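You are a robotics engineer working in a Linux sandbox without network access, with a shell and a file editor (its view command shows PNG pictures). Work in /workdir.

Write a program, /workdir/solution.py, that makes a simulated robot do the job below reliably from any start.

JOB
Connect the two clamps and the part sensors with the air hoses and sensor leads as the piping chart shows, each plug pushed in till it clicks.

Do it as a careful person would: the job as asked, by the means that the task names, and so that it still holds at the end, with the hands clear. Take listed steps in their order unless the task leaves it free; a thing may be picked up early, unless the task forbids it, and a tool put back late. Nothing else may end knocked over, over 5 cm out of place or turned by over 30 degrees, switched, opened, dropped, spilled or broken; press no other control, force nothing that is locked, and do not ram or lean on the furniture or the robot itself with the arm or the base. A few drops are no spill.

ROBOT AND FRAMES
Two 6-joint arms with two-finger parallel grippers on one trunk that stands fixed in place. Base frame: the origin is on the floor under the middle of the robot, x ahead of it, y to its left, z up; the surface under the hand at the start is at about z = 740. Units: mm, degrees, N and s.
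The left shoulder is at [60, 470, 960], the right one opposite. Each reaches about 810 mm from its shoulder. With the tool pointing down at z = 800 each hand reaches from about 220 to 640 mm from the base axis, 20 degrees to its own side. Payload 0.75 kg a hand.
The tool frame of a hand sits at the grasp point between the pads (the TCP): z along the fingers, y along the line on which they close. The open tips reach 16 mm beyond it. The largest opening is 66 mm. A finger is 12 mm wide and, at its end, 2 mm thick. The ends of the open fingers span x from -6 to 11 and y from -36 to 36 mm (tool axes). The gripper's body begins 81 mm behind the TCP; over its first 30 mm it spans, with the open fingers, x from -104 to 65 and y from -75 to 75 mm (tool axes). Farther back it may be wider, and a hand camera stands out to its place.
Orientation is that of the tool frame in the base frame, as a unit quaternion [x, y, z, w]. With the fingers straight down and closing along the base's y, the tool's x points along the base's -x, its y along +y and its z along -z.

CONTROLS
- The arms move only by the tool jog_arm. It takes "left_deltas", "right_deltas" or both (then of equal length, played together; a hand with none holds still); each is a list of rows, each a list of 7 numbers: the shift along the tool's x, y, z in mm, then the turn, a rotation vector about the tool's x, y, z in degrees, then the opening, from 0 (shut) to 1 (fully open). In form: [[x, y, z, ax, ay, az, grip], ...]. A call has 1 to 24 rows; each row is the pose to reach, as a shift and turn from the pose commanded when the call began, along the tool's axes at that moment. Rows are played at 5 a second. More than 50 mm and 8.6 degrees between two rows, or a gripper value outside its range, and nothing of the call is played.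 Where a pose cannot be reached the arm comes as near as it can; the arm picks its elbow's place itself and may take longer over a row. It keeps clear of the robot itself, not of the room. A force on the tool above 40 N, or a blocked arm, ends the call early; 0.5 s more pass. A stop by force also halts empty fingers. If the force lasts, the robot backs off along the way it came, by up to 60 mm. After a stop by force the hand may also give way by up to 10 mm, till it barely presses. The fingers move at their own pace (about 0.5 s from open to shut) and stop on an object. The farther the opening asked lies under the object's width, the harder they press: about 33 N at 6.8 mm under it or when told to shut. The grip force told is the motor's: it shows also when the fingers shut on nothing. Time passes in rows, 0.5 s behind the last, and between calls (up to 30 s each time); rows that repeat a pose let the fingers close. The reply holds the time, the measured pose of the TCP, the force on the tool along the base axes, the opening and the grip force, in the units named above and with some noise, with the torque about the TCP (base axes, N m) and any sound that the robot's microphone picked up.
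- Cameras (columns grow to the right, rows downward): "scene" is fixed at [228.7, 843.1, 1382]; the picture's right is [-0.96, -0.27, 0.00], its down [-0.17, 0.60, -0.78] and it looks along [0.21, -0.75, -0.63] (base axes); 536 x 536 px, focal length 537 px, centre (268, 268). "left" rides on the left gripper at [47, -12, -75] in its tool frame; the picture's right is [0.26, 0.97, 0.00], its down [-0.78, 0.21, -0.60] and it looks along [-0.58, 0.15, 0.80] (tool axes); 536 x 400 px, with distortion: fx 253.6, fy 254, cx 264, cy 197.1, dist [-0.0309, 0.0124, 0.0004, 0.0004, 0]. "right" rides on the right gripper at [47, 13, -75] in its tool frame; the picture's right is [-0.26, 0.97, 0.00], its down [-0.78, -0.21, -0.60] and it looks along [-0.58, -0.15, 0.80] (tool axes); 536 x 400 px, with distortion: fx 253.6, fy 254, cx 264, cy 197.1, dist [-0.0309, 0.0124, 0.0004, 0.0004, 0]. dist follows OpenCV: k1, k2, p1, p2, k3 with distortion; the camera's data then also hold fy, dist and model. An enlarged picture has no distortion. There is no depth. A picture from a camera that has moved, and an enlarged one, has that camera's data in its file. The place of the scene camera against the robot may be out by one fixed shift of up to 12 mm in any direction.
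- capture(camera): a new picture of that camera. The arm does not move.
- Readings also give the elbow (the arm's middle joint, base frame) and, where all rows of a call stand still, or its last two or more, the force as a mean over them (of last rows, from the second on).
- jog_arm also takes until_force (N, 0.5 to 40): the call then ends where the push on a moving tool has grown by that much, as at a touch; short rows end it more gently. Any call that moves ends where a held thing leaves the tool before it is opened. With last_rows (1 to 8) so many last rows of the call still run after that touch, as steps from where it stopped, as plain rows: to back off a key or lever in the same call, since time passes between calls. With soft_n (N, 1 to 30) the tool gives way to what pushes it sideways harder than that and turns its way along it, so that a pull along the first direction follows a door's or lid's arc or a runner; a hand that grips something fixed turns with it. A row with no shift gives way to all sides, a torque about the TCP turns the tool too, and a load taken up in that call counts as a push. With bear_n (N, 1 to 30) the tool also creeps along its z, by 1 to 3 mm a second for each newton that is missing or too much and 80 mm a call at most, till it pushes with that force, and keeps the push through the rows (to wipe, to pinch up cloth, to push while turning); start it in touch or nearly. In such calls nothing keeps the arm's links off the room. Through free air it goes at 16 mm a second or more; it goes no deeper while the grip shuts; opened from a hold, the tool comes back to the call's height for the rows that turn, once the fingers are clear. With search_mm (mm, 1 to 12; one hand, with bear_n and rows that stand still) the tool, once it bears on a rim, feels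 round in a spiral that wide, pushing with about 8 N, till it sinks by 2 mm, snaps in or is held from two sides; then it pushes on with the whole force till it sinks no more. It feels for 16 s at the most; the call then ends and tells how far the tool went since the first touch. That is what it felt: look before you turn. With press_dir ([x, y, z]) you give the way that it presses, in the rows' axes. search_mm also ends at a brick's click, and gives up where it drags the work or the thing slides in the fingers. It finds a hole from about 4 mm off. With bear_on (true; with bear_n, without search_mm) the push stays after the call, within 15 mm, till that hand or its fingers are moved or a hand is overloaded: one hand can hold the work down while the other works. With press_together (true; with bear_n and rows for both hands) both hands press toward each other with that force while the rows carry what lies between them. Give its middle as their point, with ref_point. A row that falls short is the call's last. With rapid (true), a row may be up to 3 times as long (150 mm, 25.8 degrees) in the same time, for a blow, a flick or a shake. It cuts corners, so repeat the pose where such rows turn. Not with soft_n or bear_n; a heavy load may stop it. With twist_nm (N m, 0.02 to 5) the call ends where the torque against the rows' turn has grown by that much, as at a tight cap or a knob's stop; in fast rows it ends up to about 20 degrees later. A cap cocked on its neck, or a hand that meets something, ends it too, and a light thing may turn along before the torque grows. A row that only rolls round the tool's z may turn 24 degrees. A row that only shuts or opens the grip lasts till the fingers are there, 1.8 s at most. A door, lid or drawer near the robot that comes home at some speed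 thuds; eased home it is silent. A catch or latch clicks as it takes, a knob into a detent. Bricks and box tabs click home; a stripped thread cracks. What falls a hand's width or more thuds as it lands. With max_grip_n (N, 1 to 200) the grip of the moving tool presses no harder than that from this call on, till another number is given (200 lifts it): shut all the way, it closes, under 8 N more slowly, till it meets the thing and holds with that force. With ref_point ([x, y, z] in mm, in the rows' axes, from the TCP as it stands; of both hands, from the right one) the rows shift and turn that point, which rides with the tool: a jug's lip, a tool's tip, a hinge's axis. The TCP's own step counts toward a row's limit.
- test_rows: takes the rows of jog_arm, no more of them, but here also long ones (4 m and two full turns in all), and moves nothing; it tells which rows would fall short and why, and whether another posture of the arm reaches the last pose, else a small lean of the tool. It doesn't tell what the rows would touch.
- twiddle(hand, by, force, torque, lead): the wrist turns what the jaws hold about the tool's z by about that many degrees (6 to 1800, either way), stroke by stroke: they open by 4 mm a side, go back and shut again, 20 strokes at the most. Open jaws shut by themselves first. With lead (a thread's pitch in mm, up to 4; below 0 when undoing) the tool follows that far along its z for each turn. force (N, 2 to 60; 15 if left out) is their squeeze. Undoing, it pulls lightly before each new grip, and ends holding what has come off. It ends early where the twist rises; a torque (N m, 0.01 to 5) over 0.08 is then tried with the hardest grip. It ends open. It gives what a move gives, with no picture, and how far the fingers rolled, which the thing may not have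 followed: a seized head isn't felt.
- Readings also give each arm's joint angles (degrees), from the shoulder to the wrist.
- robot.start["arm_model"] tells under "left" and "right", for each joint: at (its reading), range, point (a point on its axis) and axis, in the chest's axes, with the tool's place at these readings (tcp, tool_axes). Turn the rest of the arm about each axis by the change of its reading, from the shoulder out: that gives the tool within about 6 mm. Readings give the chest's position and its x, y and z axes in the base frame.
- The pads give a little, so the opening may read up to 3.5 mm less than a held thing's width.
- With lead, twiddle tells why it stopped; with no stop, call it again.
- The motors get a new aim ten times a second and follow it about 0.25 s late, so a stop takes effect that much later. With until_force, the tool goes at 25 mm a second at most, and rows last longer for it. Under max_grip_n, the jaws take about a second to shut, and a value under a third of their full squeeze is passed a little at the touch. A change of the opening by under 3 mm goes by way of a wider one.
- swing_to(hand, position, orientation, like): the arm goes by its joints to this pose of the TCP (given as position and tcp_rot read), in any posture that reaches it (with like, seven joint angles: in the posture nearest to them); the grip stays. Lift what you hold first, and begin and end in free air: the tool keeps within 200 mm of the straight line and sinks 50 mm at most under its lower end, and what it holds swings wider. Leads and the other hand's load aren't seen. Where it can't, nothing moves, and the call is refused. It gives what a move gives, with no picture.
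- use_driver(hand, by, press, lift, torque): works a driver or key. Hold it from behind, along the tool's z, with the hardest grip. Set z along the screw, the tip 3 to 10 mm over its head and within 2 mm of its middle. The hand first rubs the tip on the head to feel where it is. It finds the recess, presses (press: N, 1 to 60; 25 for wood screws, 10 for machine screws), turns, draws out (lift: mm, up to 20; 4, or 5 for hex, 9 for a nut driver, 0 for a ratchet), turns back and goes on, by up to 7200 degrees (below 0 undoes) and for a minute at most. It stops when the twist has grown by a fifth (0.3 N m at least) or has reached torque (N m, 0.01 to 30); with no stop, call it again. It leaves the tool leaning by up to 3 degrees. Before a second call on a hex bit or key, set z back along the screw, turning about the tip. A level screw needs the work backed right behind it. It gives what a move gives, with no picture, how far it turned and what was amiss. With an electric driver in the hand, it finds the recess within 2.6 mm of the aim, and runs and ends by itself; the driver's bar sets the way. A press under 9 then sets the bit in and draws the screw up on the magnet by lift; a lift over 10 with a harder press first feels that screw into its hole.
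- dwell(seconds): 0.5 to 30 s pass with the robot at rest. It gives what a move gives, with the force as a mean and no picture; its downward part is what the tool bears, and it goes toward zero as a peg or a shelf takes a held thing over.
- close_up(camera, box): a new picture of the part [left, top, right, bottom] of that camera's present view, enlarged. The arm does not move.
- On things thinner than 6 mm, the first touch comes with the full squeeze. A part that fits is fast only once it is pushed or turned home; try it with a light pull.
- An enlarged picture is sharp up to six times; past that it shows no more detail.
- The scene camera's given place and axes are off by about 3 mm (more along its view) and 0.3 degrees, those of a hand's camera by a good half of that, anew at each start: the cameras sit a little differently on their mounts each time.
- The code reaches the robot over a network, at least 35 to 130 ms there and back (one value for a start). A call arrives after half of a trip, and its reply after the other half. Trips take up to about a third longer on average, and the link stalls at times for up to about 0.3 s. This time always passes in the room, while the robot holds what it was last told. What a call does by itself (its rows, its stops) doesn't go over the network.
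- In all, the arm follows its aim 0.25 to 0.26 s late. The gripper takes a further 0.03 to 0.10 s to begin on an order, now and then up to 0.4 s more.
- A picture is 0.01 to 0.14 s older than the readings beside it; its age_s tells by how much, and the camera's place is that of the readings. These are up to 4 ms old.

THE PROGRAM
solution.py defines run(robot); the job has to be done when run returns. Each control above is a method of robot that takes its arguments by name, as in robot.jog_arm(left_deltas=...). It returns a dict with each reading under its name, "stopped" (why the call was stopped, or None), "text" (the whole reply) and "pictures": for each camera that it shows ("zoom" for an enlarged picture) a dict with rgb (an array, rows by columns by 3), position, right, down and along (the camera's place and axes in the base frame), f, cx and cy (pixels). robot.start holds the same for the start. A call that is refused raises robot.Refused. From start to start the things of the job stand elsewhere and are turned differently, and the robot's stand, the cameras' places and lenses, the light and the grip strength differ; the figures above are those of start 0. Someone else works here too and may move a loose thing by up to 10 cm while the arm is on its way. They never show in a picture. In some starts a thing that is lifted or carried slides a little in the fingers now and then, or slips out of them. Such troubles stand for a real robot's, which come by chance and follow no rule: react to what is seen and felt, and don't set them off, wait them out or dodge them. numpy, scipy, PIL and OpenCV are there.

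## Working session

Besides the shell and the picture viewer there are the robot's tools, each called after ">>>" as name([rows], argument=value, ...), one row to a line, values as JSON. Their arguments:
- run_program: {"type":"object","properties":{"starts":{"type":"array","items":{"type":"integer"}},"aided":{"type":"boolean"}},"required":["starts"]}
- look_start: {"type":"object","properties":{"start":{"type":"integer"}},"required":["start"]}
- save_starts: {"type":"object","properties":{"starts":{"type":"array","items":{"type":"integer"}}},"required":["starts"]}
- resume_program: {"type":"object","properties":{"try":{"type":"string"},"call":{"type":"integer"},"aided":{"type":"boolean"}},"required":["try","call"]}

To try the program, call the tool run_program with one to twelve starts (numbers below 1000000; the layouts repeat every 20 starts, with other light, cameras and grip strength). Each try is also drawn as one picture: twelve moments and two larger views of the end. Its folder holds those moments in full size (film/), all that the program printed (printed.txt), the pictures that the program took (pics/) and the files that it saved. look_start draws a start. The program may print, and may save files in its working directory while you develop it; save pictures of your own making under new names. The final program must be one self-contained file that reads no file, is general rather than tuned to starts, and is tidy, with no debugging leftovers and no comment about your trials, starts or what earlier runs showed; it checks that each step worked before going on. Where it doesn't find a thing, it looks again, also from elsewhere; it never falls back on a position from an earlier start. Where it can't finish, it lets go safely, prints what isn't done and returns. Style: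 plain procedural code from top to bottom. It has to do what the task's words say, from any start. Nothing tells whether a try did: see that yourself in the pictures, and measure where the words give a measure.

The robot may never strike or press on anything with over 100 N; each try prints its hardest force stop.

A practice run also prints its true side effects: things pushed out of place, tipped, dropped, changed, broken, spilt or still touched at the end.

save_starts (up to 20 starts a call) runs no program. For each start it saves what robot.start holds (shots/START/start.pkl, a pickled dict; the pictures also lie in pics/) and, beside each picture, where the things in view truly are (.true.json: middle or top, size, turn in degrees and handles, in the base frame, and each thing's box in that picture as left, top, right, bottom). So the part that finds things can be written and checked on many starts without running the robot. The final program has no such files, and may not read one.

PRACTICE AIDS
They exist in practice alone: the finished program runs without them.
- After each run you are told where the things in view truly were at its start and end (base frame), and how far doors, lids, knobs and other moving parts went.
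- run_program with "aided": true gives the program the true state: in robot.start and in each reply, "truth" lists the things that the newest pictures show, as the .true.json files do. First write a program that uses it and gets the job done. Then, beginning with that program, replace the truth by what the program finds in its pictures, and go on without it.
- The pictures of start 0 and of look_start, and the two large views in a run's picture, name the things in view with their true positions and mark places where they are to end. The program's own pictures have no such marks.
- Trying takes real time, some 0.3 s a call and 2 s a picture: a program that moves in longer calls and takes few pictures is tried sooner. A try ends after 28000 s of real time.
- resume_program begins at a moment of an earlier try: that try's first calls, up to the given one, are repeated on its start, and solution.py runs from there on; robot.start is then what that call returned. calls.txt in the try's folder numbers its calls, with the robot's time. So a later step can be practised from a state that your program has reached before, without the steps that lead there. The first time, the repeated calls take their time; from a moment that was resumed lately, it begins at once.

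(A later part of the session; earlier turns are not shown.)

```bash
cd /workdir; cat dev/src/55_shapes.py dev/src/60_plugs.py
```

```text
# ---------------------------------------------------------------- plugs and sockets seen from near by

STEM = {"yellow": 10.0, "blue": 14.0, "black": 14.0}
NUT_END, BODY_END, BOOT_END = 10.0, 28.0, 36.0  # behind the plug's shoulder


def solid_edges(sides, rings, roll=0.0):
    """Edges of a round or six-sided part with these rings (height, radius), the top one first.

    A row holds a point on an edge, the edge's direction, the normals of its two faces, and 1 if it is sharp.
    """
    spokes = turn((roll + np.arange(sides + 1) * 2 * np.pi / sides)[:, None] * Z) @ X
    corners = np.array([spokes * radius + height * Z for height, radius in rings])
    flanks = unit(np.cross(np.diff(corners, axis=0)[:, 1:], np.diff(corners[1:], axis=1)))
    faces = [[Z] * sides, *flanks, [-Z] * sides]
    rows = []
    for ring, side in np.ndindex(len(rings), sides):
        edges = [(corners[ring, side + 1], faces[ring][side], 1)]
        if ring + 1 < len(rings):
            edges.append((corners[ring + 1, side], faces[ring + 1][side - 1], sides == 6))
        for end, face, sharp in edges:
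            way = end - corners[ring, side]
            count = int(length(way) / (1.4 if sides == 6 else 0.7) + 0.3)
            rows += [np.r_[corners[ring, side] + way * (k + 0.5) / count, unit(way), faces[ring + 1][side], face, sharp]
                     for k in range(count)]
    return np.array(rows)


def plug_edges(colour):
    """A plug's edges. Its frame has the origin at the shoulder and z towards the tip."""
    stem, (round_radius, radius) = STEM[colour], (4.9, 8.82) if colour == "yellow" else (4.0, 9.0)
    tip = solid_edges(40, [(stem, round_radius - 1.15), (stem - 1.2, round_radius), (0, round_radius)])
    grip = solid_edges(6, [(0, radius - 0.95), (-0.85, radius), (0.85 - NUT_END, radius), (-NUT_END, radius - 0.95),
                           (-0.85 - NUT_END, radius), (0.85 - BODY_END, radius), (-BODY_END, radius - 0.95)])
    boot = solid_edges(40, [(-BODY_END, 5.05), (-BOOT_END, 3.65)])
    return np.vstack([tip[tip[:, 2] > 2.5], grip, boot[boot[:, 2] < -BODY_END - 1.5]])


def socket_edges(name):
    """The edges of a socket's collar, hole and label, about the middle of its mouth."""
    lead = SOCKET_COLOUR[name] == "yellow"
    radius, half = 10.42 if lead else 10.5, 11 if len(name) == 1 else 17
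    collar = solid_edges(48 if lead else 6, [(0, radius - 0.95), (-1, radius), (-7, radius)], np.radians(15))
    marks = [(spoke * (5.4 if lead else 4.4), np.cross(Z, spoke)) for spoke in turn(np.arange(32)[:, None] * np.pi / 16 * Z) @ X]
    for sign in (-1, 1):
        marks += [((6 * sign - 18, half * share, -6.9), Y) for share in np.linspace(-0.92, 0.92, 20)]
        marks += [((6 * share - 18, half * sign, -6.9), X) for share in np.linspace(-0.85, 0.85, 14)]
    return np.vstack([collar, [np.r_[point, way, Z, Z, 1] for point, way in marks]])


PLUG_EDGES = {colour: plug_edges(colour) for colour in STEM}


def facing(edges, placed):
    """Those edges of a part, placed so in the camera's frame, that face the camera."""
    ways = inverse(placed)[:3, 3] - edges[:, :3]
    one, other = (ways * edges[:, 6:9]).sum(1) > 0, (ways * edges[:, 9:12]).sum(1) > 0
    return edges[np.where(edges[:, 12] > 0, one | other, one ^ other)]


def edge_spots(view, edges, placed):
    return edge_normals(view, apply(placed, edges[:, :3]), edges[:, 3:6] @ placed[:3, :3].T)


def track_part(view, image, edges, placed, spread, reaches=(8, 6, 4, 3, 2, 2)):
    """Fits a part's pose in the camera's frame to the picture's edges; gives it and the share of edges that fit."""
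    first, prior = placed, np.diag(np.array(spread) ** -2.0)
    for reach in reaches:
        shown = facing(edges, placed)
        spots, normals = edge_spots(view, shown, placed)
        offsets = np.arange(-reach - 2, reach + 3)
        profiles = sample(image, spots[:, None] + offsets[:, None] * normals[:, None])
        strength = length(profiles[:, 2:] - profiles[:, :-2]) / (profiles.mean((1, 2))[:, None] + 30)
        misses, found = best_peaks(strength, offsets[1:-1], reach, 0.07, 0.3)
        free = sample(view.free, spots) > 0.9
        pulls = edge_rates(view, apply(placed, shown[:, :3]), normals)[:, 3:] @ placed[:3, :3]
        rates = np.c_[np.cross(shown[:, :3], pulls), pulls]
        step, _ = robust_step(rates, misses, 0.3 * found * free, reach, prior, twist(inverse(first) @ placed))
        placed = placed @ untwist(step)
    fitting = found & free & (np.abs(misses - rates @ step) < 0.7)
    return placed, fitting.sum() / max(free.sum(), 0.6 * len(free))


def find_part(view, edges, guesses, span, spread, tries=6):
    """Seeks a part within so many mm of any of the guessed poses. Gives the fits (pose, share), the best first."""
    image, soft = blur(view.rgb, 0.7), blur(view.rgb, 2.0)
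    slopes = [cv2.Sobel(soft, -1, *order, scale=0.5) / (soft.mean(2, keepdims=True) + 30) for order in ((1, 0), (0, 1))]
    tensor = np.dstack([(a * b).sum(2) * view.free for a, b in ((slopes[0],) * 2, slopes, (slopes[1],) * 2)])
    starts = []
    for placed in inverse(view.pose) @ guesses:
        shown = facing(edges, placed)
        spots, normals = edge_spots(view, shown[::len(shown) // 100 + 1], placed)
        scale = view.focal[0] / max(placed[2, 3], 50)
        count = int(span * scale / 3)
        shifts = 3 * np.mgrid[-count:count + 1, -count:count + 1].reshape(2, -1).T
        values = sample(tensor, spots[:, None] + shifts)
        across_edge = (values * (normals[:, [0, 0, 1]] * normals[:, [0, 1, 1]] * [1, 2, 1])[:, None]).sum(2).clip(0)
        along_edge = (values[..., 0] + values[..., 2] - across_edge).clip(0)
        score = np.clip(np.sqrt(across_edge) - 2 * np.sqrt(along_edge), 0, 0.3).mean(0)
        for _ in range(2):
            at = score.argmax()
            starts.append((score[at], shifted(placed, np.r_[shifts[at] / scale, 0])))
            score = score * (length(shifts - shifts[at]) > 7)
    fits = [track_part(view, image, edges, start, spread) for _, start in sorted(starts, key=lambda s: -s[0])[:tries]]
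    return [(view.pose @ placed, share) for placed, share in sorted(fits, key=lambda fit: -fit[1])]


def plug_frame(point, axis):
    upper, _ = across(axis)
    return pose(np.stack([upper, np.cross(axis, upper), axis], -1), point)


def swung(frame, axes, angles):
    """A plug's pose turned about the middle of its body: by each combination of the angles about these axes."""
    middle = apply(frame, -GRIP_BACK * Z)
    turns = np.eye(3)
    for axis, degrees in zip(axes, angles):
        turns = (turn(np.radians(degrees)[:, None] * axis)[:, None] @ turns).reshape(-1, 3, 3)
    return pose(turns, middle - turns @ middle) @ frame


def cover(view, points):
    """Marks the part of the picture behind the hull of these points as hidden."""
    cv2.fillConvexPoly(view.free, cv2.convexHull(project(view, points).clip(-2000, 2000).round().astype(np.int32)), 0)


def see_held(view, held):
    """Measures anew how the plug sits in the fingers; tells whether it shows there."""
    arm, edges, spread = view.arm, PLUG_EDGES[held.colour], (0.15, 0.15, 0.2, 3, 3, 3)
    frame = arm.tool @ held.frame
    placed, share = track_part(view, blur(view.rgb, 0.7), edges, inverse(view.pose) @ frame, spread, (4, 3, 2, 2))
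    fits = [(view.pose @ placed, share)]
    if share < max(0.9 * held.share, 0.5) or length(fits[0][0][:3, 3] - frame[:3, 3]) > 0.8:
        guesses = swung(frame, (frame[:3, 2], arm.tool[:3, 1]), ((-20, 0, 20), np.arange(-32, 33, 8)))
        fits += find_part(view, edges, guesses, 7, spread, 8)
    frame, held.share = max(fits, key=lambda fit: fit[1])
    if held.share > 0.3:
        held.frame = inverse(arm.tool) @ frame
    return held.share > 0.3


def see_socket(cell, view, name, guess, span, held):
    """Where the socket's mouth is, going by the arm's readings, or None if it does not show."""
    frame = view.arm.tool @ held.frame
    edges = PLUG_EDGES[held.colour][:, :3]
    for part in (edges[edges[:, 2] > 0], edges[edges[:, 2] <= 0]):
        cover(view, apply(frame, part * (1.15, 1.15, 1.04)))
    guesses = pose(cell.plate[:3, :3], guess + np.array([[-0.5], [0], [0.5]]) * span * unit(guess - view.pose[:3, 3]))
    found, view.share = find_part(view, socket_edges(name), guesses, span, (0.008, 0.008, 0.008, 3, 3, 3))[0]
    return found[:3, 3] if view.share > 0.35 else None

# ---------------------------------------------------------------- finding plugs and following their lines

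BRASS, STEEL = 3, 4
PARTS = {"yellow": [0, STEEL, 2], "blue": [1, BRASS, STEEL], "black": [2, BRASS, STEEL]}  # body, nut, stem
LINE_LENGTH = {"yellow": 315.0, "blue": 305.0, "black": 305.0}
# Tests for a plug: places along it, places to the side, height towards the camera, part, whether it shows, weight.
PLUG_TESTS = [
    ((-13, -19, -25), (-5, 0, 5), 6, 0, True, 1.0), ((-14, -24), (-13, 13), 0, 0, False, 0.6),
    ((-7, -3), (-5, 0, 5), 6, 1, True, 0.6), ((-5,), (-13, 13), 0, 1, False, 0.15),
    ((4.5, 8), (0,), 3, 2, True, 0.4), ((-6, -3), (-4, 4), 6, 0, False, 0.5),
    ((-34, -40, -46), (0,), 1, 0, True, 0.5), ((-42,), (-9, 9), 0, 0, False, 0.3),
]
BENDS = np.array([(size * np.cos(angle), size * np.sin(angle)) for size, count in ((0, 1), (0.12, 6), (0.28, 8), (0.5, 8))
                  for angle in np.arange(count) * 2 * np.pi / count])


def ramp(values, low, high):
    return np.clip((values - low) / (high - low), 0, 1)


def disc(radius):
    return cv2.getStructuringElement(cv2.MORPH_ELLIPSE, (2 * radius + 1,) * 2)


def materials(view):
    """How much each pixel looks yellow, blue, black, like brass and like steel."""
    if not hasattr(view, "materials"):
        red, _, blue = cv2.split(blur(view.rgb * view.arm.gains.astype(np.float32), 0.6))
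        bright, cool = np.maximum(red, blue), (blue - red) / (blue + red + 20)
        table = max(median(bright[(np.abs(cool + 0.13) < 0.06) & (view.free > 0) & (bright > 80)]), 100)
        black = ramp(bright / table, 0.68, 0.42) * ramp(np.abs(cool), 0.4, 0.22)
        view.materials = np.dstack([
            ramp(cool, -0.22, -0.42) * ramp(bright / table, 0.45, 0.7), ramp(cool, 0.12, 0.3), black,
            ramp(cool, -0.18, -0.3), ramp(cool, -0.11, -0.04) * ramp(cool, 0.3, 0.2) * (1 - black)])
    return view.materials


def support_gap(cell, points):
    """Distance from points to the nearest thing that could bear them."""
    return np.minimum(free_space(cell, points), points[..., 2] - cell.place[2])


def plug_likeness(view, colour, middles, axes):
    """How much the picture looks like a plug with its body's middle and its axis there, and how well it would show."""
    image = np.dstack([materials(view)[..., PARTS[colour]], view.free])
    ways = view.pose[:3, 3] - middles
    sides = np.cross(axes, unit(ways))
    frames = np.stack([axes, unit(sides), np.cross(unit(sides), axes)], -2)
    likeness, shown = 1.0, np.minimum(1, length(sides) / 0.7) * np.minimum(1, 380 / length(ways))
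    for along, beside, out, part, present, weight in PLUG_TESTS:
        places = np.array([(a + GRIP_BACK, b, out) for a in along for b in beside])
        values = sample(image, project(view, middles[..., None, :] + places @ frames)).mean(-2)
        share = values[..., part] if present else 1 - values[..., part]
        likeness = likeness * (0.08 + 0.92 * (share * values[..., 3] + 0.5 * (1 - values[..., 3]))) ** weight
        shown = shown * values[..., 3] ** (3 * weight)
    return likeness, shown


def plug_score(cell, views, colour, middles, axes):
    """How well such plugs agree with all the views. A plug that rests on something is likelier."""
    likeness, shown = np.moveaxis([plug_likeness(view, colour, middles, axes) for view in views], 1, 0)
    gap = np.minimum(support_gap(cell, middles + (GRIP_BACK + 8) * axes) - 5, support_gap(cell, middles) - 8)
    prior = np.interp(gap, (-13, -1, 3, 28), (0.3, 1, 1, 0.75)) * np.interp(axes[..., 2], (-1, 0, 1), (0.92, 1, 0.7))
    return (likeness * shown).sum(0) / (shown.sum(0) + 0.15) * prior


def plug_seeds(view, colour):
    """Rays through the blobs that could be bodies of plugs."""
    body, nut = (materials(view)[..., part] for part in PARTS[colour][:2])
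    blobs = (blur(body, 4) - blur(body, 10)) * cv2.dilate(blur(nut * (1 - body), 1.5), disc(16)) * view.free
    rows, columns = np.nonzero((blobs == cv2.dilate(blobs, disc(4))) & (blobs > 0.07))
    best = np.argsort(-blobs[rows, columns])[:40]
    return rays(view, np.c_[columns, rows][best].astype(float))


def distinct(points, scores, distance):
    """Indices of the best-scoring points that lie so far from all better ones."""
    kept = []
    for index in np.argsort(-scores):
        if all(length(points[index] - points[other]) > distance for other in kept):
            kept.append(index)
    return kept


def new_plug(colour, point, axis, score, socket=None):
    """A plug: point is its shoulder, and the axis runs towards its tip."""
    return SimpleNamespace(colour=colour, point=point, axis=axis, score=score, socket=socket, mate=None)


def find_plugs(cell, views, colour):
    """The loose plugs of a colour that the views show."""
    headings, tilts = np.radians(np.mgrid[0:360:15, 0:61:30].reshape(2, -1))
    ways = np.c_[np.cos(headings) * np.cos(tilts), np.sin(headings) * np.cos(tilts), -np.sin(tilts)]
    heights = cell.place[2] + np.array([8, 16, 24, 32, 43, 55, 68, 82, 100, 125])
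    seeds = []
    for view in views:
        for ray in plug_seeds(view, colour):
            middles = view.pose[:3, 3] + ray * ((heights - view.pose[2, 3]) / min(ray[2], -0.2))[:, None]
            likeness, shown = plug_likeness(view, colour, middles[1] + 0 * ways, ways)
            tried = np.argsort(-likeness * shown)[:8]
            if likeness[tried[0]] > 0.1:
                options = np.concatenate(np.broadcast_arrays(middles[:, None], ways[tried]), -1).reshape(-1, 6)
                scores = plug_score(cell, views, colour, options[:, :3], options[:, 3:])
                seeds.append(np.r_[options[scores.argmax()], scores.max()])
    if not seeds:
        return []
    seeds = np.array(seeds)
    best = seeds[distinct(seeds[:, :3], seeds[:, 6], 5)[:24], :6]
    noise = np.random.default_rng(0).normal(size=(8, 120, 6)) * [3, 3, 5, 0.2, 0.2, 0.3]
    noise[:, 0] = 0
    for shake, size in zip(noise, (1, 1, 0.7, 0.7, 0.5, 0.4, 0.3, 0.2)):
        options = best[:, None] + size * shake
        options[..., 3:] = unit(options[..., 3:])
        scores = plug_score(cell, views, colour, options[..., :3], options[..., 3:])
        best = np.take_along_axis(options, np.argsort(-scores)[:, :5, None], 1).mean(1)
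    scores = scores.max(1)
    return [new_plug(colour, best[k, :3] + GRIP_BACK * unit(best[k, 3:]), unit(best[k, 3:]), scores[k])
            for k in distinct(best[:, :3], scores, 14) if scores[k] > 0.25]


def line_maps(view, colour):
    """For each pixel: how much it speaks for a line of that colour (-1 to 1), and whether it is free."""
    own = materials(view)[..., PARTS[colour][0]]
    broad = cv2.morphologyEx(own, cv2.MORPH_OPEN, disc(9))
    thin = blur(cv2.dilate(own - broad, disc(1)), 1.3)
    other = np.delete(materials(view)[..., :3], PARTS[colour][0], 2).max(2)
    return np.dstack([np.maximum(2 * thin - 1 + broad, 0.6 * other - 1) * view.free, view.free])


def trace(cell, views, plug):
    """Follows a line from a plug to the middle of its length. Gives its likely courses and their scores."""
    maps, step = [line_maps(view, plug.colour) for view in views], LINE_LENGTH[plug.colour] / 30
    courses, ways, scores = (plug.point - BOOT_END * plug.axis)[None, None], -plug.axis[None], np.zeros(1)
    for _ in range(15):
        ways = unit(ways[:, None] + BENDS @ np.stack(across(ways), 1)).reshape(-1, 3)
        parents = np.repeat(np.arange(len(courses)), len(BENDS))
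        points = courses[parents, -1] + step * ways
        both = np.array([points, points - step / 2 * ways])
        votes, seen = sum(sample(image, project(view, both)).mean(0) for view, image in zip(views, maps)).T
        scores = (scores[:, None] - 3 * (BENDS ** 2).sum(1)).ravel() + votes / np.maximum(seen, 1.6)
        scores -= 0.3 * np.maximum(0, cell.place[2] - points[:, 2])
        order = np.argsort(-scores)
        _, first = np.unique((points[order] // 4) @ [1e6, 1e3, 1], return_index=True)
        kept = order[np.sort(first)[:500]]
        courses, ways, scores = np.concatenate([courses[parents[kept]], points[kept, None]], 1), ways[kept], scores[kept]
    return courses, scores


def join(one, other):
    """The score of the best line between two traced plugs, and by how much it falls short of their own best courses."""
    (first, first_scores), (second, second_scores) = one.trace, other.trace
    gaps = first[:, None, -1] - second[:, -1]
    kinks = unit(first[:, -1] - first[:, -2])[:, None] + unit(second[:, -1] - second[:, -2])
    score = (first_scores[:, None] + second_scores - (gaps ** 2).sum(2) / 15 ** 2 - 2 * (kinks ** 2).sum(2)).max()
    return score, first_scores[0] + second_scores[0] - score


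def half_plugged(cell, colour):
    """The sockets that hold a line of this colour whose other end is loose."""
    return [one for _, own, *pair in CHART for one, other in (pair, pair[::-1])
            if own == colour and one in cell.seated and other not in cell.seated]


def find_lines(cell, views, colour):
    """The loose plugs of a colour, each with the plug at its line's other end as its mate, where that shows."""
    loose = find_plugs(cell, views, colour)[:10]
    ends = loose + [new_plug(colour, socket_point(cell, name), -Z, 1.0, name) for name in half_plugged(cell, colour)]
    for end in ends:
        end.trace = trace(cell, views, end)
    lines = [(*join(one, other), one, other) for k, one in enumerate(ends) for other in ends[:k]]
    for score, doubt, one, other in sorted(lines, key=lambda line: line[1] - line[0] - 20 * line[2].score * line[3].score):
        if score > 8 and doubt < 7 and one.mate is None and other.mate is None:
            one.mate, other.mate = other, one
    return loose, ends[len(loose):]


def see_plug(view, plug):
    """The exact pose of a plug in a picture from near by, or None."""
    ray, level = unit(plug.point - view.pose[:3, 3]), unit(np.cross(plug.axis, plug.point - view.pose[:3, 3]))
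    for span, swings, tilts in ((12, (-8, 0, 8), (0,)), (18, (-18, -9, 0, 9, 18), (-20, 0, 20))):
        guesses = swung(plug_frame(plug.point, plug.axis), (plug.axis, ray, level), ((0, 20, 40), swings, tilts))
        offers = []
        for frame, share in find_part(view, PLUG_EDGES[plug.colour], guesses, span, (0.2, 0.2, 0.2, 5, 5, 5), 8):
            likeness, _ = plug_likeness(view, plug.colour, apply(frame, -GRIP_BACK * Z), frame[:3, 2])
            aside = length(np.cross(frame[:3, 3] - plug.point, ray))
            if share > 0.38 and likeness > 0.2:
                offers.append((share * likeness ** 0.3 * np.exp(-(aside / 25) ** 2), frame))
        if offers:
            return max(offers, key=lambda offer: offer[0])[1]
    return None


def room_beside(view, frame, sideways):
    """How far from a plug's axis the next line or plug begins, on the nearer side."""
    offsets = np.arange(11.0, 23)
    along = apply(frame, np.arange(-26, -7, 3)[:, None] * Z) - 3 * Z
    places = along[:, None] + (np.array([[1], [-1]]) * offsets)[:, None, :, None] * sideways
    spots = project(view, places)
    clutter = (sample(materials(view)[..., :4].max(2) * view.free, spots)).mean(1).max(0)
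    return offsets[clutter > 0.4].min(initial=23)
```

```bash
cd /workdir; cat dev/src/70_handle.py dev/src/90_run.py
```

```text
# ---------------------------------------------------------------- taking a plug and pushing it in

GRIP_POINT = np.array([3.0, 0.0, 10.0])  # where the fingers hold a plug's body, in the tool's frame
GRIP_BACK = 17.0  # how far that place lies behind the plug's shoulder
PICK_OPENING, RELEASE_OPENING = 32.0, 27.0
STAND_OFF, HOVER = 45.0, 13.0
HEADINGS = np.arange(-60, 61, 10)
TOO_COSTLY = 30.0


def grip_pose(point, axis, side, lean):
    """The tool holding a plug at that point. It comes from that side, at the angle lean to the plug's axis."""
    cos, sin = np.cos(np.radians(lean))[..., None], np.sin(np.radians(lean))[..., None]
    forth, front = cos * axis - sin * side, sin * axis + cos * side
    rotation = np.stack([front, np.cross(forth, front), forth], -1)
    return pose(rotation, point - rotation @ GRIP_POINT)


def backed_off(tool, distance):
    return shifted(tool, -distance * tool[..., :3, 2])


def posture_cost(q, room):
    """Grows near the joints' limits and near a straight wrist."""
    return (np.where(room < 1.5, 1e3, np.maximum(0, 12 - room) / 8) + np.maximum(0, 0.3 - np.abs(q[..., 4])) * 6)


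def nearness_cost(gap):
    return np.maximum(0, 8 - gap) * 0.15 + np.maximum(0, 2 - gap) * 1.5


def seat_options(cell, arm, point, axis, socket):
    """Tool poses that seat a plug held so, one for each heading and bend of the wrist: pose, posture and cost."""
    forth = unit(Z - axis * axis[2])
    upright = grip_pose(np.zeros(3), -Z, -turn((np.radians(HEADINGS) + cell.place[3])[:, None] * Z) @ X, np.array(90.0))
    tools = shifted(upright, socket_point(cell, socket) - upright[:, :3, 3]) @ inverse(
        pose(np.stack([axis, np.cross(forth, axis), forth], 1), point))
    cost = nearness_cost(clearance(cell, tools, RELEASE_OPENING)) + (HEADINGS / 30) ** 2
    options = []
    for branch in (1, -1):
        q, room = backward(arm, np.array([tools, shifted(tools, 30 * Z)]), branch)
        options.append((tools, q[0], cost + posture_cost(q, room).max(0)))
    return [np.concatenate(column) for column in zip(*options)]


def plan_grip(cell, plug, socket, only=None):
    """The best way to take a plug so that it can be seated in that socket: arm, lean, side, posture and cost."""
    upper, level = across(plug.axis)
    rolls = np.radians(np.r_[-30:31:6, 45:316:15])
    sides = np.cos(rolls)[:, None] * upper + np.sin(rolls)[:, None] * level
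    best = SimpleNamespace(cost=np.inf)
    for lean in (50.0, 56.0, 62.0, 68.0):
        tools = grip_pose(plug.point - GRIP_BACK * plug.axis, plug.axis, sides, np.array(lean))
        both = np.array([tools, backed_off(tools, STAND_OFF)])
        cost = nearness_cost(clearance(cell, both, PICK_OPENING).min(0)) + abs(lean - 58) / 25
        cost += 12 * tools[:, 2, 1] ** 2 + 4 * np.maximum(0, tools[:, 2, 2] + 0.5)
        axis = np.array([np.sin(np.radians(lean)), 0, np.cos(np.radians(lean))])
        for arm in [only] if only else cell.arms.values():
            _, seat_q, seat_cost = seat_options(cell, arm, GRIP_POINT + GRIP_BACK * axis, axis, socket)
            for branch in (1, -1):
                q, room = backward(arm, both, branch)
                total = cost + posture_cost(q, room).max(0) + (1.5 if only else 0.1) * joint_travel(arm.true_q, q[1])
                total += (seat_cost + 0.4 * joint_travel(q[0][:, None], seat_q)).min(1)
                at = total.argmin()
                if total[at] < best.cost:
                    best = SimpleNamespace(cost=total[at], arm=arm, lean=lean, side=sides[at], q=q[1, at], tool=tools[at])
    return best


def socket_view(cell, arm):
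    middle = 264 + SIDES[arm.name] * 8
    return take_view(cell, arm, [middle - 120, 0, middle + 120, 177])


def approach(cell, plug, grip, socket):
    """Brings the open hand up to a plug and looks at it from there. Gives the grip, the plug's pose and the picture."""
    arm = grip.arm
    make_way(cell, arm)
    arm.opening = FULL_OPENING
    travel(cell, arm, grip.q)
    for _ in range(3):
        view = close_view(cell, arm, plug.point - 10 * plug.axis, 90)
        frame = see_plug(view, plug)
        if frame is None:
            raise Trouble(f"the {plug.colour} plug does not show where it was seen")
        if length(frame[:3, 3] - plug.point) < 14 and frame[:3, 2] @ plug.axis > np.cos(np.radians(14)):
            break
        plug = new_plug(plug.colour, frame[:3, 3], frame[:3, 2], plug.score)
        grip = plan_grip(cell, plug, socket, arm)
        if grip.cost > TOO_COSTLY:
            raise Trouble(f"the {plug.colour} plug is out of reach")
        if np.abs(grip.q - arm.true_q).max() < 0.6:
            drive(cell, arm, [grip.q], 20)
        else:
            travel(cell, arm, grip.q)
    return grip, frame, view


def take(cell, plug, grip, socket):
    """Picks a plug up and checks how it sits in the fingers."""
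    grip, frame, view = approach(cell, plug, grip, socket)
    arm, axis = grip.arm, frame[:3, 2]
    tool = grip_pose(apply(frame, -GRIP_BACK * Z), axis, unit(grip.side - axis * (grip.side @ axis)), np.array(grip.lean))
    tool = shifted(tool, max(0.0, cell.place[2] + 5 - apply(tool, GRIP_POINT)[2]) * Z)
    arm.opening = float(np.clip(2 * room_beside(view, frame, tool[:3, 1]) - 8, 23, PICK_OPENING))
    nudge(cell, arm, backed_off(tool, 18))
    nudge(cell, arm, tool, 8, False)
    held = SimpleNamespace(colour=plug.colour, frame=inverse(arm.tool) @ frame, share=1.0, source=arm.true_q)
    held.frame[1, 3] = 0
    set_opening(cell, arm, 0.0)
    if not 12.5 < arm.width < 19.5:
        raise Trouble(f"the fingers closed to {arm.width} mm, not on the plug alone")
    arm.held = held
    nudge(cell, arm, shifted(arm.tool, 40 * Z), 15)
    if not see_held(socket_view(cell, arm), held):
        raise Trouble("the plug does not show in the fingers")
    return arm


def ferry(cell, arm, goal):
    """Postures that take a held plug over to the goal, as low as is safe, for its line is short."""
    for height in (850, 875, 900, 930):
        up, over = raised(arm, arm.true_q, height), raised(arm, goal, height)
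        if clearance(cell, forward(arm, joint_path(arm, up, over, 20)), 16).min() > 12:
            break
    return [up, over, goal]


def in_front(cell, arm, q, rise, depth):
    """The posture that has the tool higher by so much, and drawn back till it is so far in front of the plate's middle."""
    tool = forward(arm, q)
    back = max(0.0, apply(inverse(cell.plate), tool[:3, 3])[0] + depth)
    return np.clip(polish(arm, q, shifted(tool, rise * Z - back * cell.plate[:3, 0]), rounds=8), *arm.limits.T)


def carry(cell, arm, socket):
    """Lifts the plug, turns it upright and brings it to its socket from the front."""
    held = arm.held
    tools, q, cost = seat_options(cell, arm, held.frame[:3, 3], held.frame[:3, 2], socket)
    at = (cost + 0.4 * joint_travel(arm.true_q, q)).argmin()
    if cost[at] > TOO_COSTLY:
        raise Trouble("the socket is out of reach for this hold")
    hover = polish(arm, q[at], shifted(tools[at], (STEM[held.colour] + HOVER) * Z), rounds=8)
    drive(cell, arm, ferry(cell, arm, in_front(cell, arm, hover, 25, 113)) + [hover], 22)


def tip_of(arm, held):
    return apply(arm.tool @ held.frame, STEM[held.colour] * Z)


def inch(cell, arm, held, target, rows=1, free=True):
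    """Brings the plug's tip to the target, upright. Turning a joint back is inexact, so it is avoided if that will do."""
    _, points, axes = chain(arm, arm.true_q)
    tip, axis = tip_of(arm, held), (arm.tool @ held.frame)[:3, 2]
    sweeps = np.cross(axes, tip - points)
    weights = np.array([1, 1, 0.5, 18, 18, 6])
    rates, miss = np.c_[sweeps, axes] * weights, np.r_[target - tip, np.cross(axis, -Z)] * weights
    offers = []
    for used in np.ndindex((2,) * 6):
        active = rates * np.array(used)[:, None]
        change = np.linalg.solve(active @ active.T + 30 * np.eye(6), active @ miss)
        doubt = length(sweeps) * used * np.where(change * arm.sides > 0, 0.0004, 0.0015)
        offers.append((((miss - change @ rates) ** 2).sum() + (doubt ** 2).sum(), change))
    change = min(offers, key=lambda offer: offer[0])[1]
    follow(cell, arm, arm.q + np.linspace(0, 1, rows + 1)[1:, None] * change, 100, free)


def upright(arm, held, target):
    """The tool pose nearest to the present one that has the plug upright with its tip at the target."""
    axis = (arm.tool @ held.frame)[:3, 2]
    rotation = turn(unit(np.cross(axis, -Z)) * np.arccos(np.clip(-axis[2], -1, 1))) @ arm.tool[:3, :3]
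    return pose(rotation, target - rotation @ apply(held.frame, STEM[held.colour] * Z))


def look_at_socket(cell, arm, socket, span):
    """Measures the held plug and the socket's mouth in one picture; tells whether both show."""
    view = socket_view(cell, arm)
    shows = see_held(view, arm.held)
    mouth = see_socket(cell, view, socket, arm.held.mouth, span, arm.held)
    if mouth is not None:
        arm.held.mouth = mouth
    return shows and mouth is not None


def tip_offset(arm):
    """How far the held plug's tip is beside the socket's middle, and how deep it is in."""
    offset = tip_of(arm, arm.held) - arm.held.mouth
    return length(offset[:2]), -offset[2]


def enter(cell, arm, socket):
    """Sets the plug's tip into the socket by sight; tells whether it went in."""
    held = arm.held
    shows = look_at_socket(cell, arm, socket, 8)
    if held.frame[2, 2] < np.cos(np.radians(82)):
        raise Trouble("the plug has turned too far in the fingers")
    nudge(cell, arm, upright(arm, held, held.mouth + 8 * Z), 8)
    inch(cell, arm, held, held.mouth + 5 * Z)
    look_at_socket(cell, arm, socket, 4 if shows else 8)
    for height in (3, 1.5, 1, 1, 1):
        inch(cell, arm, held, held.mouth + height * Z)
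        if height < 2 and tip_offset(arm)[0] < 0.5:
            break
    inch(cell, arm, held, held.mouth - 4 * Z, 2, False)
    look_at_socket(cell, arm, socket, 3)
    aside, depth = tip_offset(arm)
    return aside < 2.2 and depth > 0.9


def press(cell, arm, force, rows):
    """Presses straight down with that force, giving way to the sides; tells whether a plug clicked in."""
    down = arm.tool[:3, :3].T @ -Z
    reply = jog(cell, arm, np.array([arm.aim] * rows), bear_n=force, soft_n=1, press_dir=down.tolist())
    return "snap" in str(reply.get("heard"))


def ease_off(cell, arm):
    press(cell, arm, 1, 7)


def push_home(cell, arm, socket):
    """Pushes the plug in, harder step by step, till it clicks; tells whether it did."""
    for force in (19, 25, 31):
        clicked = press(cell, arm, force, 8)
        if clicked or cell.reply["stopped"]:
            break
        look_at_socket(cell, arm, socket, 3)
        if tip_offset(arm)[1] < 2.5:
            break
    ease_off(cell, arm)
    return clicked


def insert(cell, arm, socket):
    arm.held.mouth = socket_point(cell, socket)
    for _ in range(5):
        if enter(cell, arm, socket) and push_home(cell, arm, socket):
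            return
        nudge(cell, arm, shifted(arm.tool, (tip_offset(arm)[1] + HOVER + 2) * Z), 8)
    raise Trouble("the plug does not click in")


def over_plate(cell, arm):
    x, y, z = apply(inverse(cell.plate), arm.tool[:3, 3])
    return abs(x) < 85 and abs(y) < 310 and z > 55


def let_go(cell, arm):
    """Opens the fingers and backs out; from the plate, to the front."""
    arm.held = None
    set_opening(cell, arm, max(RELEASE_OPENING, arm.width + 6) if arm.width < 50 else FULL_OPENING)
    back = np.clip(polish(arm, arm.true_q, backed_off(arm.tool, 45), rounds=8), *arm.limits.T)
    drive(cell, arm, [back, in_front(cell, arm, back, 15, 125)] if over_plate(cell, arm) else [back], 20)


def put_back(cell, arm):
    """Lays a held plug down where it was taken."""
    if arm.held is not None and arm.width > 8:
        source = raised(arm, arm.held.source, forward(arm, arm.held.source)[2, 3] + 6)
        if length(arm.tool[:3, 3] - forward(arm, source)[:3, 3]) > 60:
            if over_plate(cell, arm):
                drive(cell, arm, [in_front(cell, arm, arm.true_q, *way) for way in ((20, -100), (35, 113))], 22)
            drive(cell, arm, ferry(cell, arm, raised(arm, source, forward(arm, source)[2, 3] + 25)), 22)
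        drive(cell, arm, [source], 12, False)


# ---------------------------------------------------------------- the job

def table_points(cell, side, near, far):
    """Places on the table in front of the plate, between two distances from its middle towards that side."""
    points = apply(cell.plate, np.mgrid[-380:-79:30, near:far + 1:30, 8:9].reshape(3, -1).T * [1, SIDES[side], 1])
    return points[points[:, 0] > 215]


def reach_points(cell, socket, heading, spread):
    """Where a line that has one end in the socket may arch and come down, so many degrees about a heading."""
    course = np.array([(0, 95), (50, 150), (110, 145), (170, 100), (200, 40), (240, 20), (270, 8), (310, 8)])
    spokes = turn((heading + np.radians(np.linspace(-spread, spread, spread // 6 + 1)))[:, None] * Z) @ X
    foot = socket_point(cell, socket) - SOCKET_TOP * Z
    points = (foot + course[:, None, :1] * spokes + course[:, None, 1:] * Z).reshape(-1, 3)
    return points[points[:, 0] > 200]


def drawback(plug, failed):
    """Grows where a plug shows badly, and where taking one has failed before."""
    return 5 * max(0.0, 0.7 - plug.score) + 3 * sum(length(plug.point - point) < 30 for point in failed)


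def choose_new_line(cell, side, colour, socket, failed):
    """A plug of a loose line, best the inner one of a line on this side, and the grip for it."""
    views, offers = [], []
    for near, far, count, bearable in ((-30, 240, 2, 6), (200, 520, 2, 9), (-150, 300, 1, 14), (-520, 0, 3, TOO_COSTLY)):
        survey(cell, table_points(cell, side, near, far), count, views)
        loose, seated = find_lines(cell, views, colour)
        offers = []
        for plug in loose:
            if plug.mate.socket is None if plug.mate else plug.score > 0.45 and plug.trace[1][0] > 8 + 3 * bool(seated):
                here, middle = apply(inverse(cell.plate), np.array([plug.point, plug.trace[0][0, -1]])) * [1, SIDES[side], 1]
                grip = plan_grip(cell, plug, socket)
                cost = grip.cost + drawback(plug, failed) + 2.5 * (here[1] > middle[1]) + 15 * (middle[1] < 0)
                offers.append((cost - middle[0] / 200 - 1, plug, grip))
        if offers and min(offer[0] for offer in offers) < bearable:
            return min(offers, key=lambda offer: offer[0])[1:]
    raise Trouble(f"no loose {colour} line is in reach")


def choose_free_end(cell, side, colour, socket, other):
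    """The loose plug of the line that sits in the other socket, and the grip for it."""
    views, heading = [], cell.place[3] + SIDES[side] * np.radians(115)
    for swing, spread, count in ((0, 24, 2), (20, 48, 1), (-50, 48, 2), (90, 60, 2), (0, 180, 2)):
        survey(cell, reach_points(cell, other, heading + SIDES[side] * np.radians(swing), spread), count, views)
        for plug in find_lines(cell, views, colour)[0]:
            if plug.mate and plug.mate.socket == other:
                grip = plan_grip(cell, plug, socket)
                if grip.cost > TOO_COSTLY:
                    raise Trouble(f"the free end of the line at {other} is out of reach")
                return plug, grip
    raise Trouble(f"the free end of the line at {other} does not show")


def recover(cell):
    """Lays down whatever the working hand holds and gets it clear."""
    for step in (put_back, let_go):
        try:
            if cell.last.held is not None or cell.last.tool[2, 3] < 900:
                step(cell, cell.last)
        except Trouble as trouble:
            print(trouble)


def plug_in(cell, side, colour, socket, other):
    """Gets the right plug into a socket, trying several times."""
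    failed = []
    for _ in range(6):
        try:
            if other in cell.seated:
                plug, grip = choose_free_end(cell, side, colour, socket, other)
            else:
                plug, grip = choose_new_line(cell, side, colour, socket, failed)
            failed.append(plug.point)
            arm = take(cell, plug, grip, socket)
            carry(cell, arm, socket)
            insert(cell, arm, socket)
            cell.seated.append(socket)
            let_go(cell, arm)
        except Trouble as trouble:
            print(f"{socket}: {trouble}")
            recover(cell)
        if socket in cell.seated:
            return


def new_cell(robot):
    start = robot.start
    cell = SimpleNamespace(robot=robot, arms={name: new_arm(start, name) for name in SIDES}, seated=[], last=None,
                           sightings={name: [] for name in SIDES}, place=np.array([540, 0, TABLE, 0.0]))
    cell.plate = plate_pose(cell.place)
    take_reply(cell, start)
    for name, arm in cell.arms.items():
        picture = start["pictures"][name]
        axes = Rotation.from_matrix(np.array([picture["right"], picture["down"], picture["along"]]).T).as_matrix()
        arm.mount = inverse(forward(arm, arm.q)) @ pose(axes, picture["position"])
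        arm.focal, arm.centre = picture["f"], np.array([picture["cx"], picture["cy"]])
    return cell


def run(robot):
    cell = new_cell(robot)
    try:
        for arm in cell.arms.values():
            learn_arm(cell, arm)
        for side, colour, device, block in CHART:
            plug_in(cell, side, colour, device, block)
            if device in cell.seated:
                plug_in(cell, side, colour, block, device)
        for arm in cell.arms.values():
            park(cell, arm)
    except Trouble as trouble:
        print(trouble)
    missing = [name for name in SOCKETS if name not in cell.seated]
    print("Not plugged in: " + ", ".join(missing) if missing else "All eight lines are connected.")
```

```bash
cd /workdir; cat dev/dbg.py; cat dev/exp020.py; cat dev/build.py; cat tmp/t8.py tmp/vn.py tmp/v.py
```

```text
"""dev helpers: logging wrappers"""
import sys,os,pickle,time,threading,copy
import numpy as np
import main as M
from main import *
np.set_printoptions(suppress=True,precision=1,linewidth=200)
def watchdog(sec):
    def f():
        print('WATCHDOG'); sys.stdout.flush(); os._exit(3)
    t=threading.Timer(sec,f); t.daemon=True; t.start()
S=SimpleNamespace(n=0,calls=0,truth=None,log=None,tag='',t0=time.time())
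def log(*a):
    if S.log is None: S.log=open('log.txt','w')
    print(f'[c{S.calls} v{S.n} {time.time()-S.t0:.0f}s]',*a,file=S.log); S.log.flush()
class Proxy:
    def __init__(s,robot): s._r=robot; s.start=robot.start; s.Refused=robot.Refused
    def __getattr__(s,name):
        f=getattr(s._r,name)
        def g(**kw):
            S.calls+=1; r=f(**kw)
            if r.get('truth'): S.truth=r['truth']['things'] if isinstance(r['truth'],dict) else r['truth']
            if r.get('stopped') or r.get('heard'): log('  reply',name,r.get('stopped'),'| heard',r.get('heard'),[v for k,v in r.items() if 'went since' in k])
            return r
        return g
def strip(view):
    d={k:v for k,v in vars(view).items() if k in('q','mount','focal','centre','bend','pose','rims','name','truth','tag','tool','plate','seated','plug')}
    d['rgb']=view.rgb.astype(np.uint8); d['armname']=view.arm.name; d['gains']=view.arm.gains; d['errors']=view.arm.errors.copy()
    d['free']=np.packbits(view.free>0.5)
    return d
def save(view): pickle.dump(strip(view),open(f'v{view.name:03d}.pkl','wb'))
def load(f):
    d=pickle.load(open(f,'rb')); v=SimpleNamespace(**d); v.rgb=v.rgb.astype(np.float32)
    v.free=np.unpackbits(v.free)[:v.rgb.shape[0]*v.rgb.shape[1]].reshape(v.rgb.shape[:2]).astype(np.float32)
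    v.arm=SimpleNamespace(name=v.armname,gains=v.gains,errors=v.errors,calibrated=True)
    return v
def hook():
    tv,sp,dr=M.take_view,M.sight_plate,M.drive
    def take_view(cell,arm,box=None):
        S.truth=None; v=tv(cell,arm,box); S.n+=1; v.name=S.n; v.truth=S.truth; v.tag=S.tag; v.tool=arm.tool.copy(); v.plate=cell.plate.copy(); v.seated=list(cell.seated); save(v); return v
    def sight_plate(cell,view):
        old=view.pose.copy(); t=time.process_time(); ok=sp(cell,view); d=twist(inverse(old)@view.pose); view.plate=cell.plate.copy()
        log('  sight',view.arm.name,'rims',view.rims,ok,'moved',np.degrees(d[:3]).round(2).tolist(),d[3:].round(1).tolist(),f'{time.process_time()-t:.1f}s'); save(view); return ok
    def drive(cell,arm,postures,pace=40.0,free=True):
        a=arm.tool[:3,3].copy(); dr(cell,arm,postures,pace,free); g=forward(arm,postures[-1])
        log('  drive',arm.name,g[:3,3].round().tolist(),'len',round(length(g[:3,3]-a)),'err',(arm.tool[:3,3]-g[:3,3]).round(1).tolist(),'dq',np.degrees(arm.true_q-postures[-1]).round(2).tolist(),'q',np.degrees(arm.true_q).round().tolist(),'F',cell.reply[arm.name+'_wrist_force'])
    jg,ic,sh,ss=M.jog,M.inch,M.see_held,M.see_socket; S.jogs=open('jogs.pkl','wb')
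    def jog(cell,arm,aims,**o):
        r=jg(cell,arm,aims,**o); pickle.dump((S.calls,arm.name,arm.q,polish(arm,arm.q,aims[-1],rounds=6),r[arm.name+'_wrist_force'],r[arm.name+'_moment'],r['time'],S.tag,arm.lags.copy()),S.jogs); S.jogs.flush(); return r
    def inch(cell,arm,held,target,*a,**k):
        q0=arm.q; ic(cell,arm,held,target,*a,**k); ax=(arm.tool@held.frame)[:3,2]
        log('   inch h',round(target[2]-S.mouth[2],1),'err',(tip_of(arm,held)-target).round(1).tolist(),'tilt',np.degrees(ax[:2]).round(1).tolist(),'dq',np.degrees(arm.q-q0).round(2).tolist(),'F',cell.reply[arm.name+'_wrist_force'])
    def see_held(view,held):
        ok=sh(view,held); a=held.frame[:3,2]; log('  held',round(held.share,2),apply(held.frame,STEM[held.colour]*Z),np.degrees([np.arctan2(a[0],a[2]),a[1]]),'w',view.arm.width); return ok
    def see_socket(cell,view,name,guess,span,held):
        m=ss(cell,view,name,guess,span,held); log('  socket',round(view.share,2),None if m is None else (m-socket_point(cell,name),'TIP',tip_of(view.arm,held)-m))
        if m is not None: S.mouth=m
        return m
    S.mouth=np.zeros(3)
    M.take_view,M.sight_plate,M.drive,M.jog,M.inch,M.see_held,M.see_socket=take_view,sight_plate,drive,jog,inch,see_held,see_socket
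def hook2():
    """logs for the whole pipeline"""
    fl,pg,tk,ca,ins,lg,rec,sp,rb,pr=M.find_lines,M.plan_grip,M.take,M.carry,M.insert,M.let_go,M.recover,M.see_plug,M.room_beside,M.press
    def loc(cell,p): return apply(inverse(cell.plate),p).round().astype(int).tolist()
    def find_lines(cell,views,colour):
        t=time.process_time(); loose,seated=fl(cell,views,colour); ends=loose+seated; ix=lambda e:[id(x) for x in ends].index(id(e))
        log('LINES',colour,[v.name for v in views],f'{time.process_time()-t:.1f}s')
        for k,p in enumerate(ends): log('    ',k,p.socket or '',round(p.score,2),loc(cell,p.point),p.axis.round(2).tolist(),'tr',round(p.trace[1][0],1),*(() if p.mate is None else ('mate',ix(p.mate),np.round(join(p,p.mate),1))))
        return loose,seated
    def take(cell,plug,grip,socket):
        log('TAKE',socket,loc(cell,plug.point),plug.axis.round(2).tolist(),'cost',round(grip.cost,1),grip.arm.name,grip.lean,grip.side.round(2).tolist(),'t',cell.reply['time']); S.tag='take '+socket; dump_state(cell)
        arm=tk(cell,plug,grip,socket); pickle.dump(arm.held,open(f'held{S.calls:04d}.pkl','wb')); return arm
    def see_plug(view,plug):
        t=time.process_time(); f=sp(view,plug); view.plug=(plug.colour,plug.point,plug.axis); save(view)
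        log('  near',None if f is None else (f[:3,3]-plug.point,round(np.degrees(np.arccos(min(1,f[:3,2]@plug.axis))))),f'{time.process_time()-t:.1f}s'); return f
    def room_beside(*a): r=rb(*a); log('  room',r); return r
    def insert(cell,arm,socket):
        S.tag='ins '+socket; log('INSERT',socket,'t',cell.reply['time']); ins(cell,arm,socket); log('SEATED',socket,'t',cell.reply['time']); S.tag='survey'
    def press(cell,arm,force,rows):
        r=pr(cell,arm,force,rows); log('   press',force,r,'tip',tip_of(arm,arm.held)-arm.held.mouth,'F',cell.reply[arm.name+'_wrist_force']); return r
    def recover(cell):
        log('TROUBLE',repr(sys.exc_info()[1])); scene(cell,'trouble',cell.last.tool[:3,3]*[1,1,0]+[0,0,800],600); S.tag='recover'; rec(cell); S.tag='survey'
    M.find_lines,M.take,M.see_plug,M.room_beside,M.insert,M.press,M.recover=find_lines,take,see_plug,room_beside,insert,press,recover
    nc=M.new_cell
    def new_cell(robot): S.cell=nc(robot); return S.cell
    M.new_cell=new_cell
def full(robot,limit):
    watchdog(limit); hook(); hook2(); M.run(Proxy(robot)); cell=S.cell; log('END t',cell.reply['time'])
    scene(cell,'end',apply(cell.plate,np.array([0,0,100])),700)
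def truth_lines(t):
    """[(colour,[plug,plug])], plug: point (shoulder), axis"""
    out=[]; t=t or []
    for k,x in enumerate(t):
        if 'corners' in x and 'plug' not in x['name'] and x['name'].split()[0] in STEM:
            c=x['name'].split()[0]; ps=[]
            for y in t[k+1:k+3]:
                if 'plug' not in y['name']: break
                ce=np.array(y['centre'],float); co=np.array(x['corners'],float); half=y['size'][2]/2
                d=length(co-ce); e=co[np.abs(d-(half-2)).argmin()]; a=unit(ce-e)
                if np.abs(d-(half-2)).min()>5: continue
                ct=np.cos(np.radians(y['tilt'])); 
                if abs(ct)<0.9: a=np.r_[unit(a[:2])*np.sqrt(1-ct*ct),-ct]
                ps.append(SimpleNamespace(colour=c,axis=a,point=ce+a*(half-STEM[c]),centre=ce,tilt=y['tilt']))
            out.append((c,ps))
    return out
def scene(cell,name,around=None,size=None):
    p0=cell.robot.start['pictures']['scene']
    if around is None: r=cell.robot.capture(camera='scene'); p=r['pictures']['scene']
    else:
        d=np.array(around)-p0['position']; z=d@p0['along']; u=p0['cx']+p0['f']*(d@p0['right'])/z; v=p0['cy']+p0['f']*(d@p0['down'])/z; h=min(267,p0['f']*size/2/z)
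        u=np.clip(u,h,536-h); v=np.clip(v,h,536-h)
        r=cell.robot.close_up(camera='scene',box=[float(u-h),float(v-h),float(u+h),float(v+h)]); p=r['pictures']['zoom']
    cv2.imwrite(f's{S.calls:04d}_{name}.png',p['rgb'][:,:,::-1])
def dump_state(cell):
    pickle.dump((cell.sightings,cell.place,{n:(a.errors,a.gains) for n,a in cell.arms.items()},cell.seated),open(f'state{S.calls:04d}.pkl','wb'))
def load_state(cell,f):
    cell.sightings,cell.place,d,cell.seated=pickle.load(open(f,'rb')); cell.plate=plate_pose(cell.place)
    for n,a in cell.arms.items(): a.errors,a.gains=d[n]; a.calibrated=True
    take_reply(cell,cell.reply)
def jogs(run):
    f=open(f'/workdir/runs/{run}/jogs.pkl','rb'); out=[]
    while True:
        try: out.append(pickle.load(f))
        except EOFError: return out
def resume(robot,run,call):
    import glob
    st=pickle.load(open(f'/workdir/shots/{int(run.split("start")[1])%20}/start.pkl','rb')); now=robot.start
    P=Proxy(robot); P.start=st; cell=M.new_cell(P); cell.reply={**st,**now}
    for a in cell.arms.values(): a.aim=None
    last=lambda pat:[f for f in sorted(glob.glob(f'/workdir/runs/{run}/{pat}*.pkl')) if int(f[-8:-4])<=call][-1]
    load_state(cell,last('state'))
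    for c,name,q,aq,F,Mo,t,tag,lags in jogs(run):
        if c<=call: a=cell.arms[name]; a.aim=forward(a,aq); a.lags=lags; arm=a
    for a in cell.arms.values(): a.opening=0.0 if a.width<20 else FULL_OPENING
    try: held=pickle.load(open(last('held'),'rb'))
    except IndexError: held=None
    return cell,arm,held
import sys; sys.path.insert(0,'/workdir/dev')
from dbg import *
C=1/np.array([170,300,250,100,160,20.])/1000
def run(robot):
    watchdog(420); hook(); cell=M.new_cell(Proxy(robot)); arm=cell.arms['left']; out=[]; rng=np.random.default_rng(1)
    for place,heading in (((520,620),0),((420,640),60),((480,600),-55)):
        tool=pose(attitude(heading,40),np.r_[place,800]); q=posture_for(arm,tool,arm.true_q)
        if q is None: print('none'); continue
        arm.opening=0; M.travel(cell,arm,q)
        M.jog(cell,arm,np.array([shifted(arm.aim,-5*k*Z) for k in range(1,19)]),until_force=9); print(cell.reply['stopped'],np.degrees(arm.q))
        q0=arm.q.copy()
        for fz,fx,fy in [(6,0,0),(12,0,0),(20,0,0),(27,0,0),(27,10,0),(27,0,10),(27,-10,0),(27,0,-10),(27,0,0),(20,0,0),(12,0,0),(20,8,8),(20,-8,-8),(20,8,-8),(20,-8,8),(6,0,0)]:
            tool,pts,ax=chain(arm,arm.q); tip=apply(tool,16*Z); order=q0+C*(np.cross(ax,tip-pts)@np.array([fx,fy,-fz]))
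            aim=forward(arm,order); st=twist(inverse(arm.aim)@aim)
            r=M.jog(cell,arm,arm.aim@untwist(st*np.array([0.35,0.7,1,1,1,1])[:,None]))
            out.append((arm.q,order,r['left_wrist_force'],r['left_moment'],r['stopped'],(fx,fy,fz)))
            if r['stopped']: break
        M.jog(cell,arm,np.array([shifted(arm.aim,15*k*Z) for k in range(1,8)]))
        pickle.dump(out,open('k.pkl','wb'))
import glob
text=''.join(open(f).read() for f in sorted(glob.glob('/workdir/dev/src/*.py')))
open('/workdir/dev/main.py','w').write(text.rstrip()+'\n')
print(len(text.splitlines()),'lines')
import sys,glob; sys.path.insert(0,'/workdir/dev'); sys.path.insert(0,'/workdir/tmp')
from dbg import *
from mont import mont
def mkcell(views):
    v=views[-1]; P=v.plate; return SimpleNamespace(plate=P,place=np.r_[P[:3,3],0],seated=list(getattr(v,'seated',[])))
ims=[]
for a in sys.argv[2:]:
    r,ns,*cs=a.split(':'); views=[load(f'runs/{r}/v{int(n):03d}.pkl') for n in ns.split(',')]; cell=mkcell(views)
    out=[v.rgb[:,:,::-1].astype(np.uint8).copy() for v in views]
    print(a,[getattr(v,'rims',0) for v in views],cell.seated)
    for c in cs or ['yellow']:
        t=time.time(); loose,seated=find_lines(cell,views,c); ends=loose+seated; ix=lambda e:[id(x) for x in ends].index(id(e))
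        for k,p in enumerate(ends): print('   ',k,p.socket or '',round(p.score,2),apply(inverse(cell.plate),p.point).round().astype(int).tolist(),p.axis.round(2).tolist(),'tr',round(p.trace[1][0],1),*(() if p.mate is None else ('mate',ix(p.mate),np.round(join(p,p.mate),1))))
        for v,im in zip(views,out):
            for k,p in enumerate(ends):
                cv2.polylines(im,[project(v,p.trace[0][0]).round().astype(np.int32)],False,(0,0,255) if p.mate else (255,0,255),1)
                s=project(v,np.array([p.point+10*p.axis,p.point-28*p.axis])).round().astype(int).tolist()
                cv2.line(im,s[0],s[1],(0,255,0),1); cv2.putText(im,f'{k}',(s[0][0]+6,s[0][1]),0,0.5,(0,0,255),1)
    for v,im in zip(views,out): cv2.putText(im,f'{r[-2:]} {v.name} {v.armname[0]}',(3,14),0,0.5,(0,0,255),1)
    ims+=out
mont(ims,'tmp/a.png',int(sys.argv[1]),480)
import sys,glob; sys.path.insert(0,'/workdir/dev'); sys.path.insert(0,'/workdir/tmp')
from dbg import *
from mont import mont
ims=[]
for a in sys.argv[3:]:
    r,ns=a.split(':')
    for n in ns.split(','):
        v=load(f'runs/{r}/v{int(n):03d}.pkl'); c,pt,ax=v.plug; im=v.rgb[:,:,::-1].astype(np.uint8).copy(); p=new_plug(c,pt,ax,1)
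        s=project(v,np.array([pt+10*ax,pt-28*ax])).round().astype(int).tolist(); cv2.line(im,s[0],s[1],(0,255,0),1); cv2.circle(im,s[0],3,(0,255,0))
        f=see_plug(v,p)
        if f is not None:
            pl=inverse(v.pose)@f
            for u in project(v,apply(f,facing(PLUG_EDGES[c],pl)[:,:3])).round().astype(int): cv2.circle(im,tuple(u.tolist()),1,(0,0,255),-1)
        cv2.putText(im,f'{r[-2:]} {n} {v.tag} ax {ax.round(2)}',(3,16),0,0.55,(0,0,255),2); ims.append(im)
mont(ims,'tmp/a.png',int(sys.argv[1]),int(sys.argv[2]))
import sys,pickle,cv2,glob
sys.path.insert(0,'/workdir/tmp')
from mont import mont
cols=int(sys.argv[1]); w=int(sys.argv[2]); ims=[]
for a in sys.argv[3:]:
    if ':' in a: run,a=a.split(':')
    for n in a.split(','):
        if n.startswith('s'):
            f=glob.glob(f'/workdir/runs/{run}/s{int(n[1:]):04d}*.png')[0]; im=cv2.imread(f); t=f.split('/')[-1][:-4]
        else:
            p=pickle.load(open(f'/workdir/runs/{run}/v{int(n):03d}.pkl','rb')); im=p['rgb'][:,:,::-1].copy(); t=f"{n} {p['armname'][0]} {p['tag']}"
        cv2.putText(im,f"{run[-2:]} {t}",(3,14),0,0.5,(0,0,255),1); ims.append(im)
mont(ims,'/workdir/tmp/a.png',cols,w)
```

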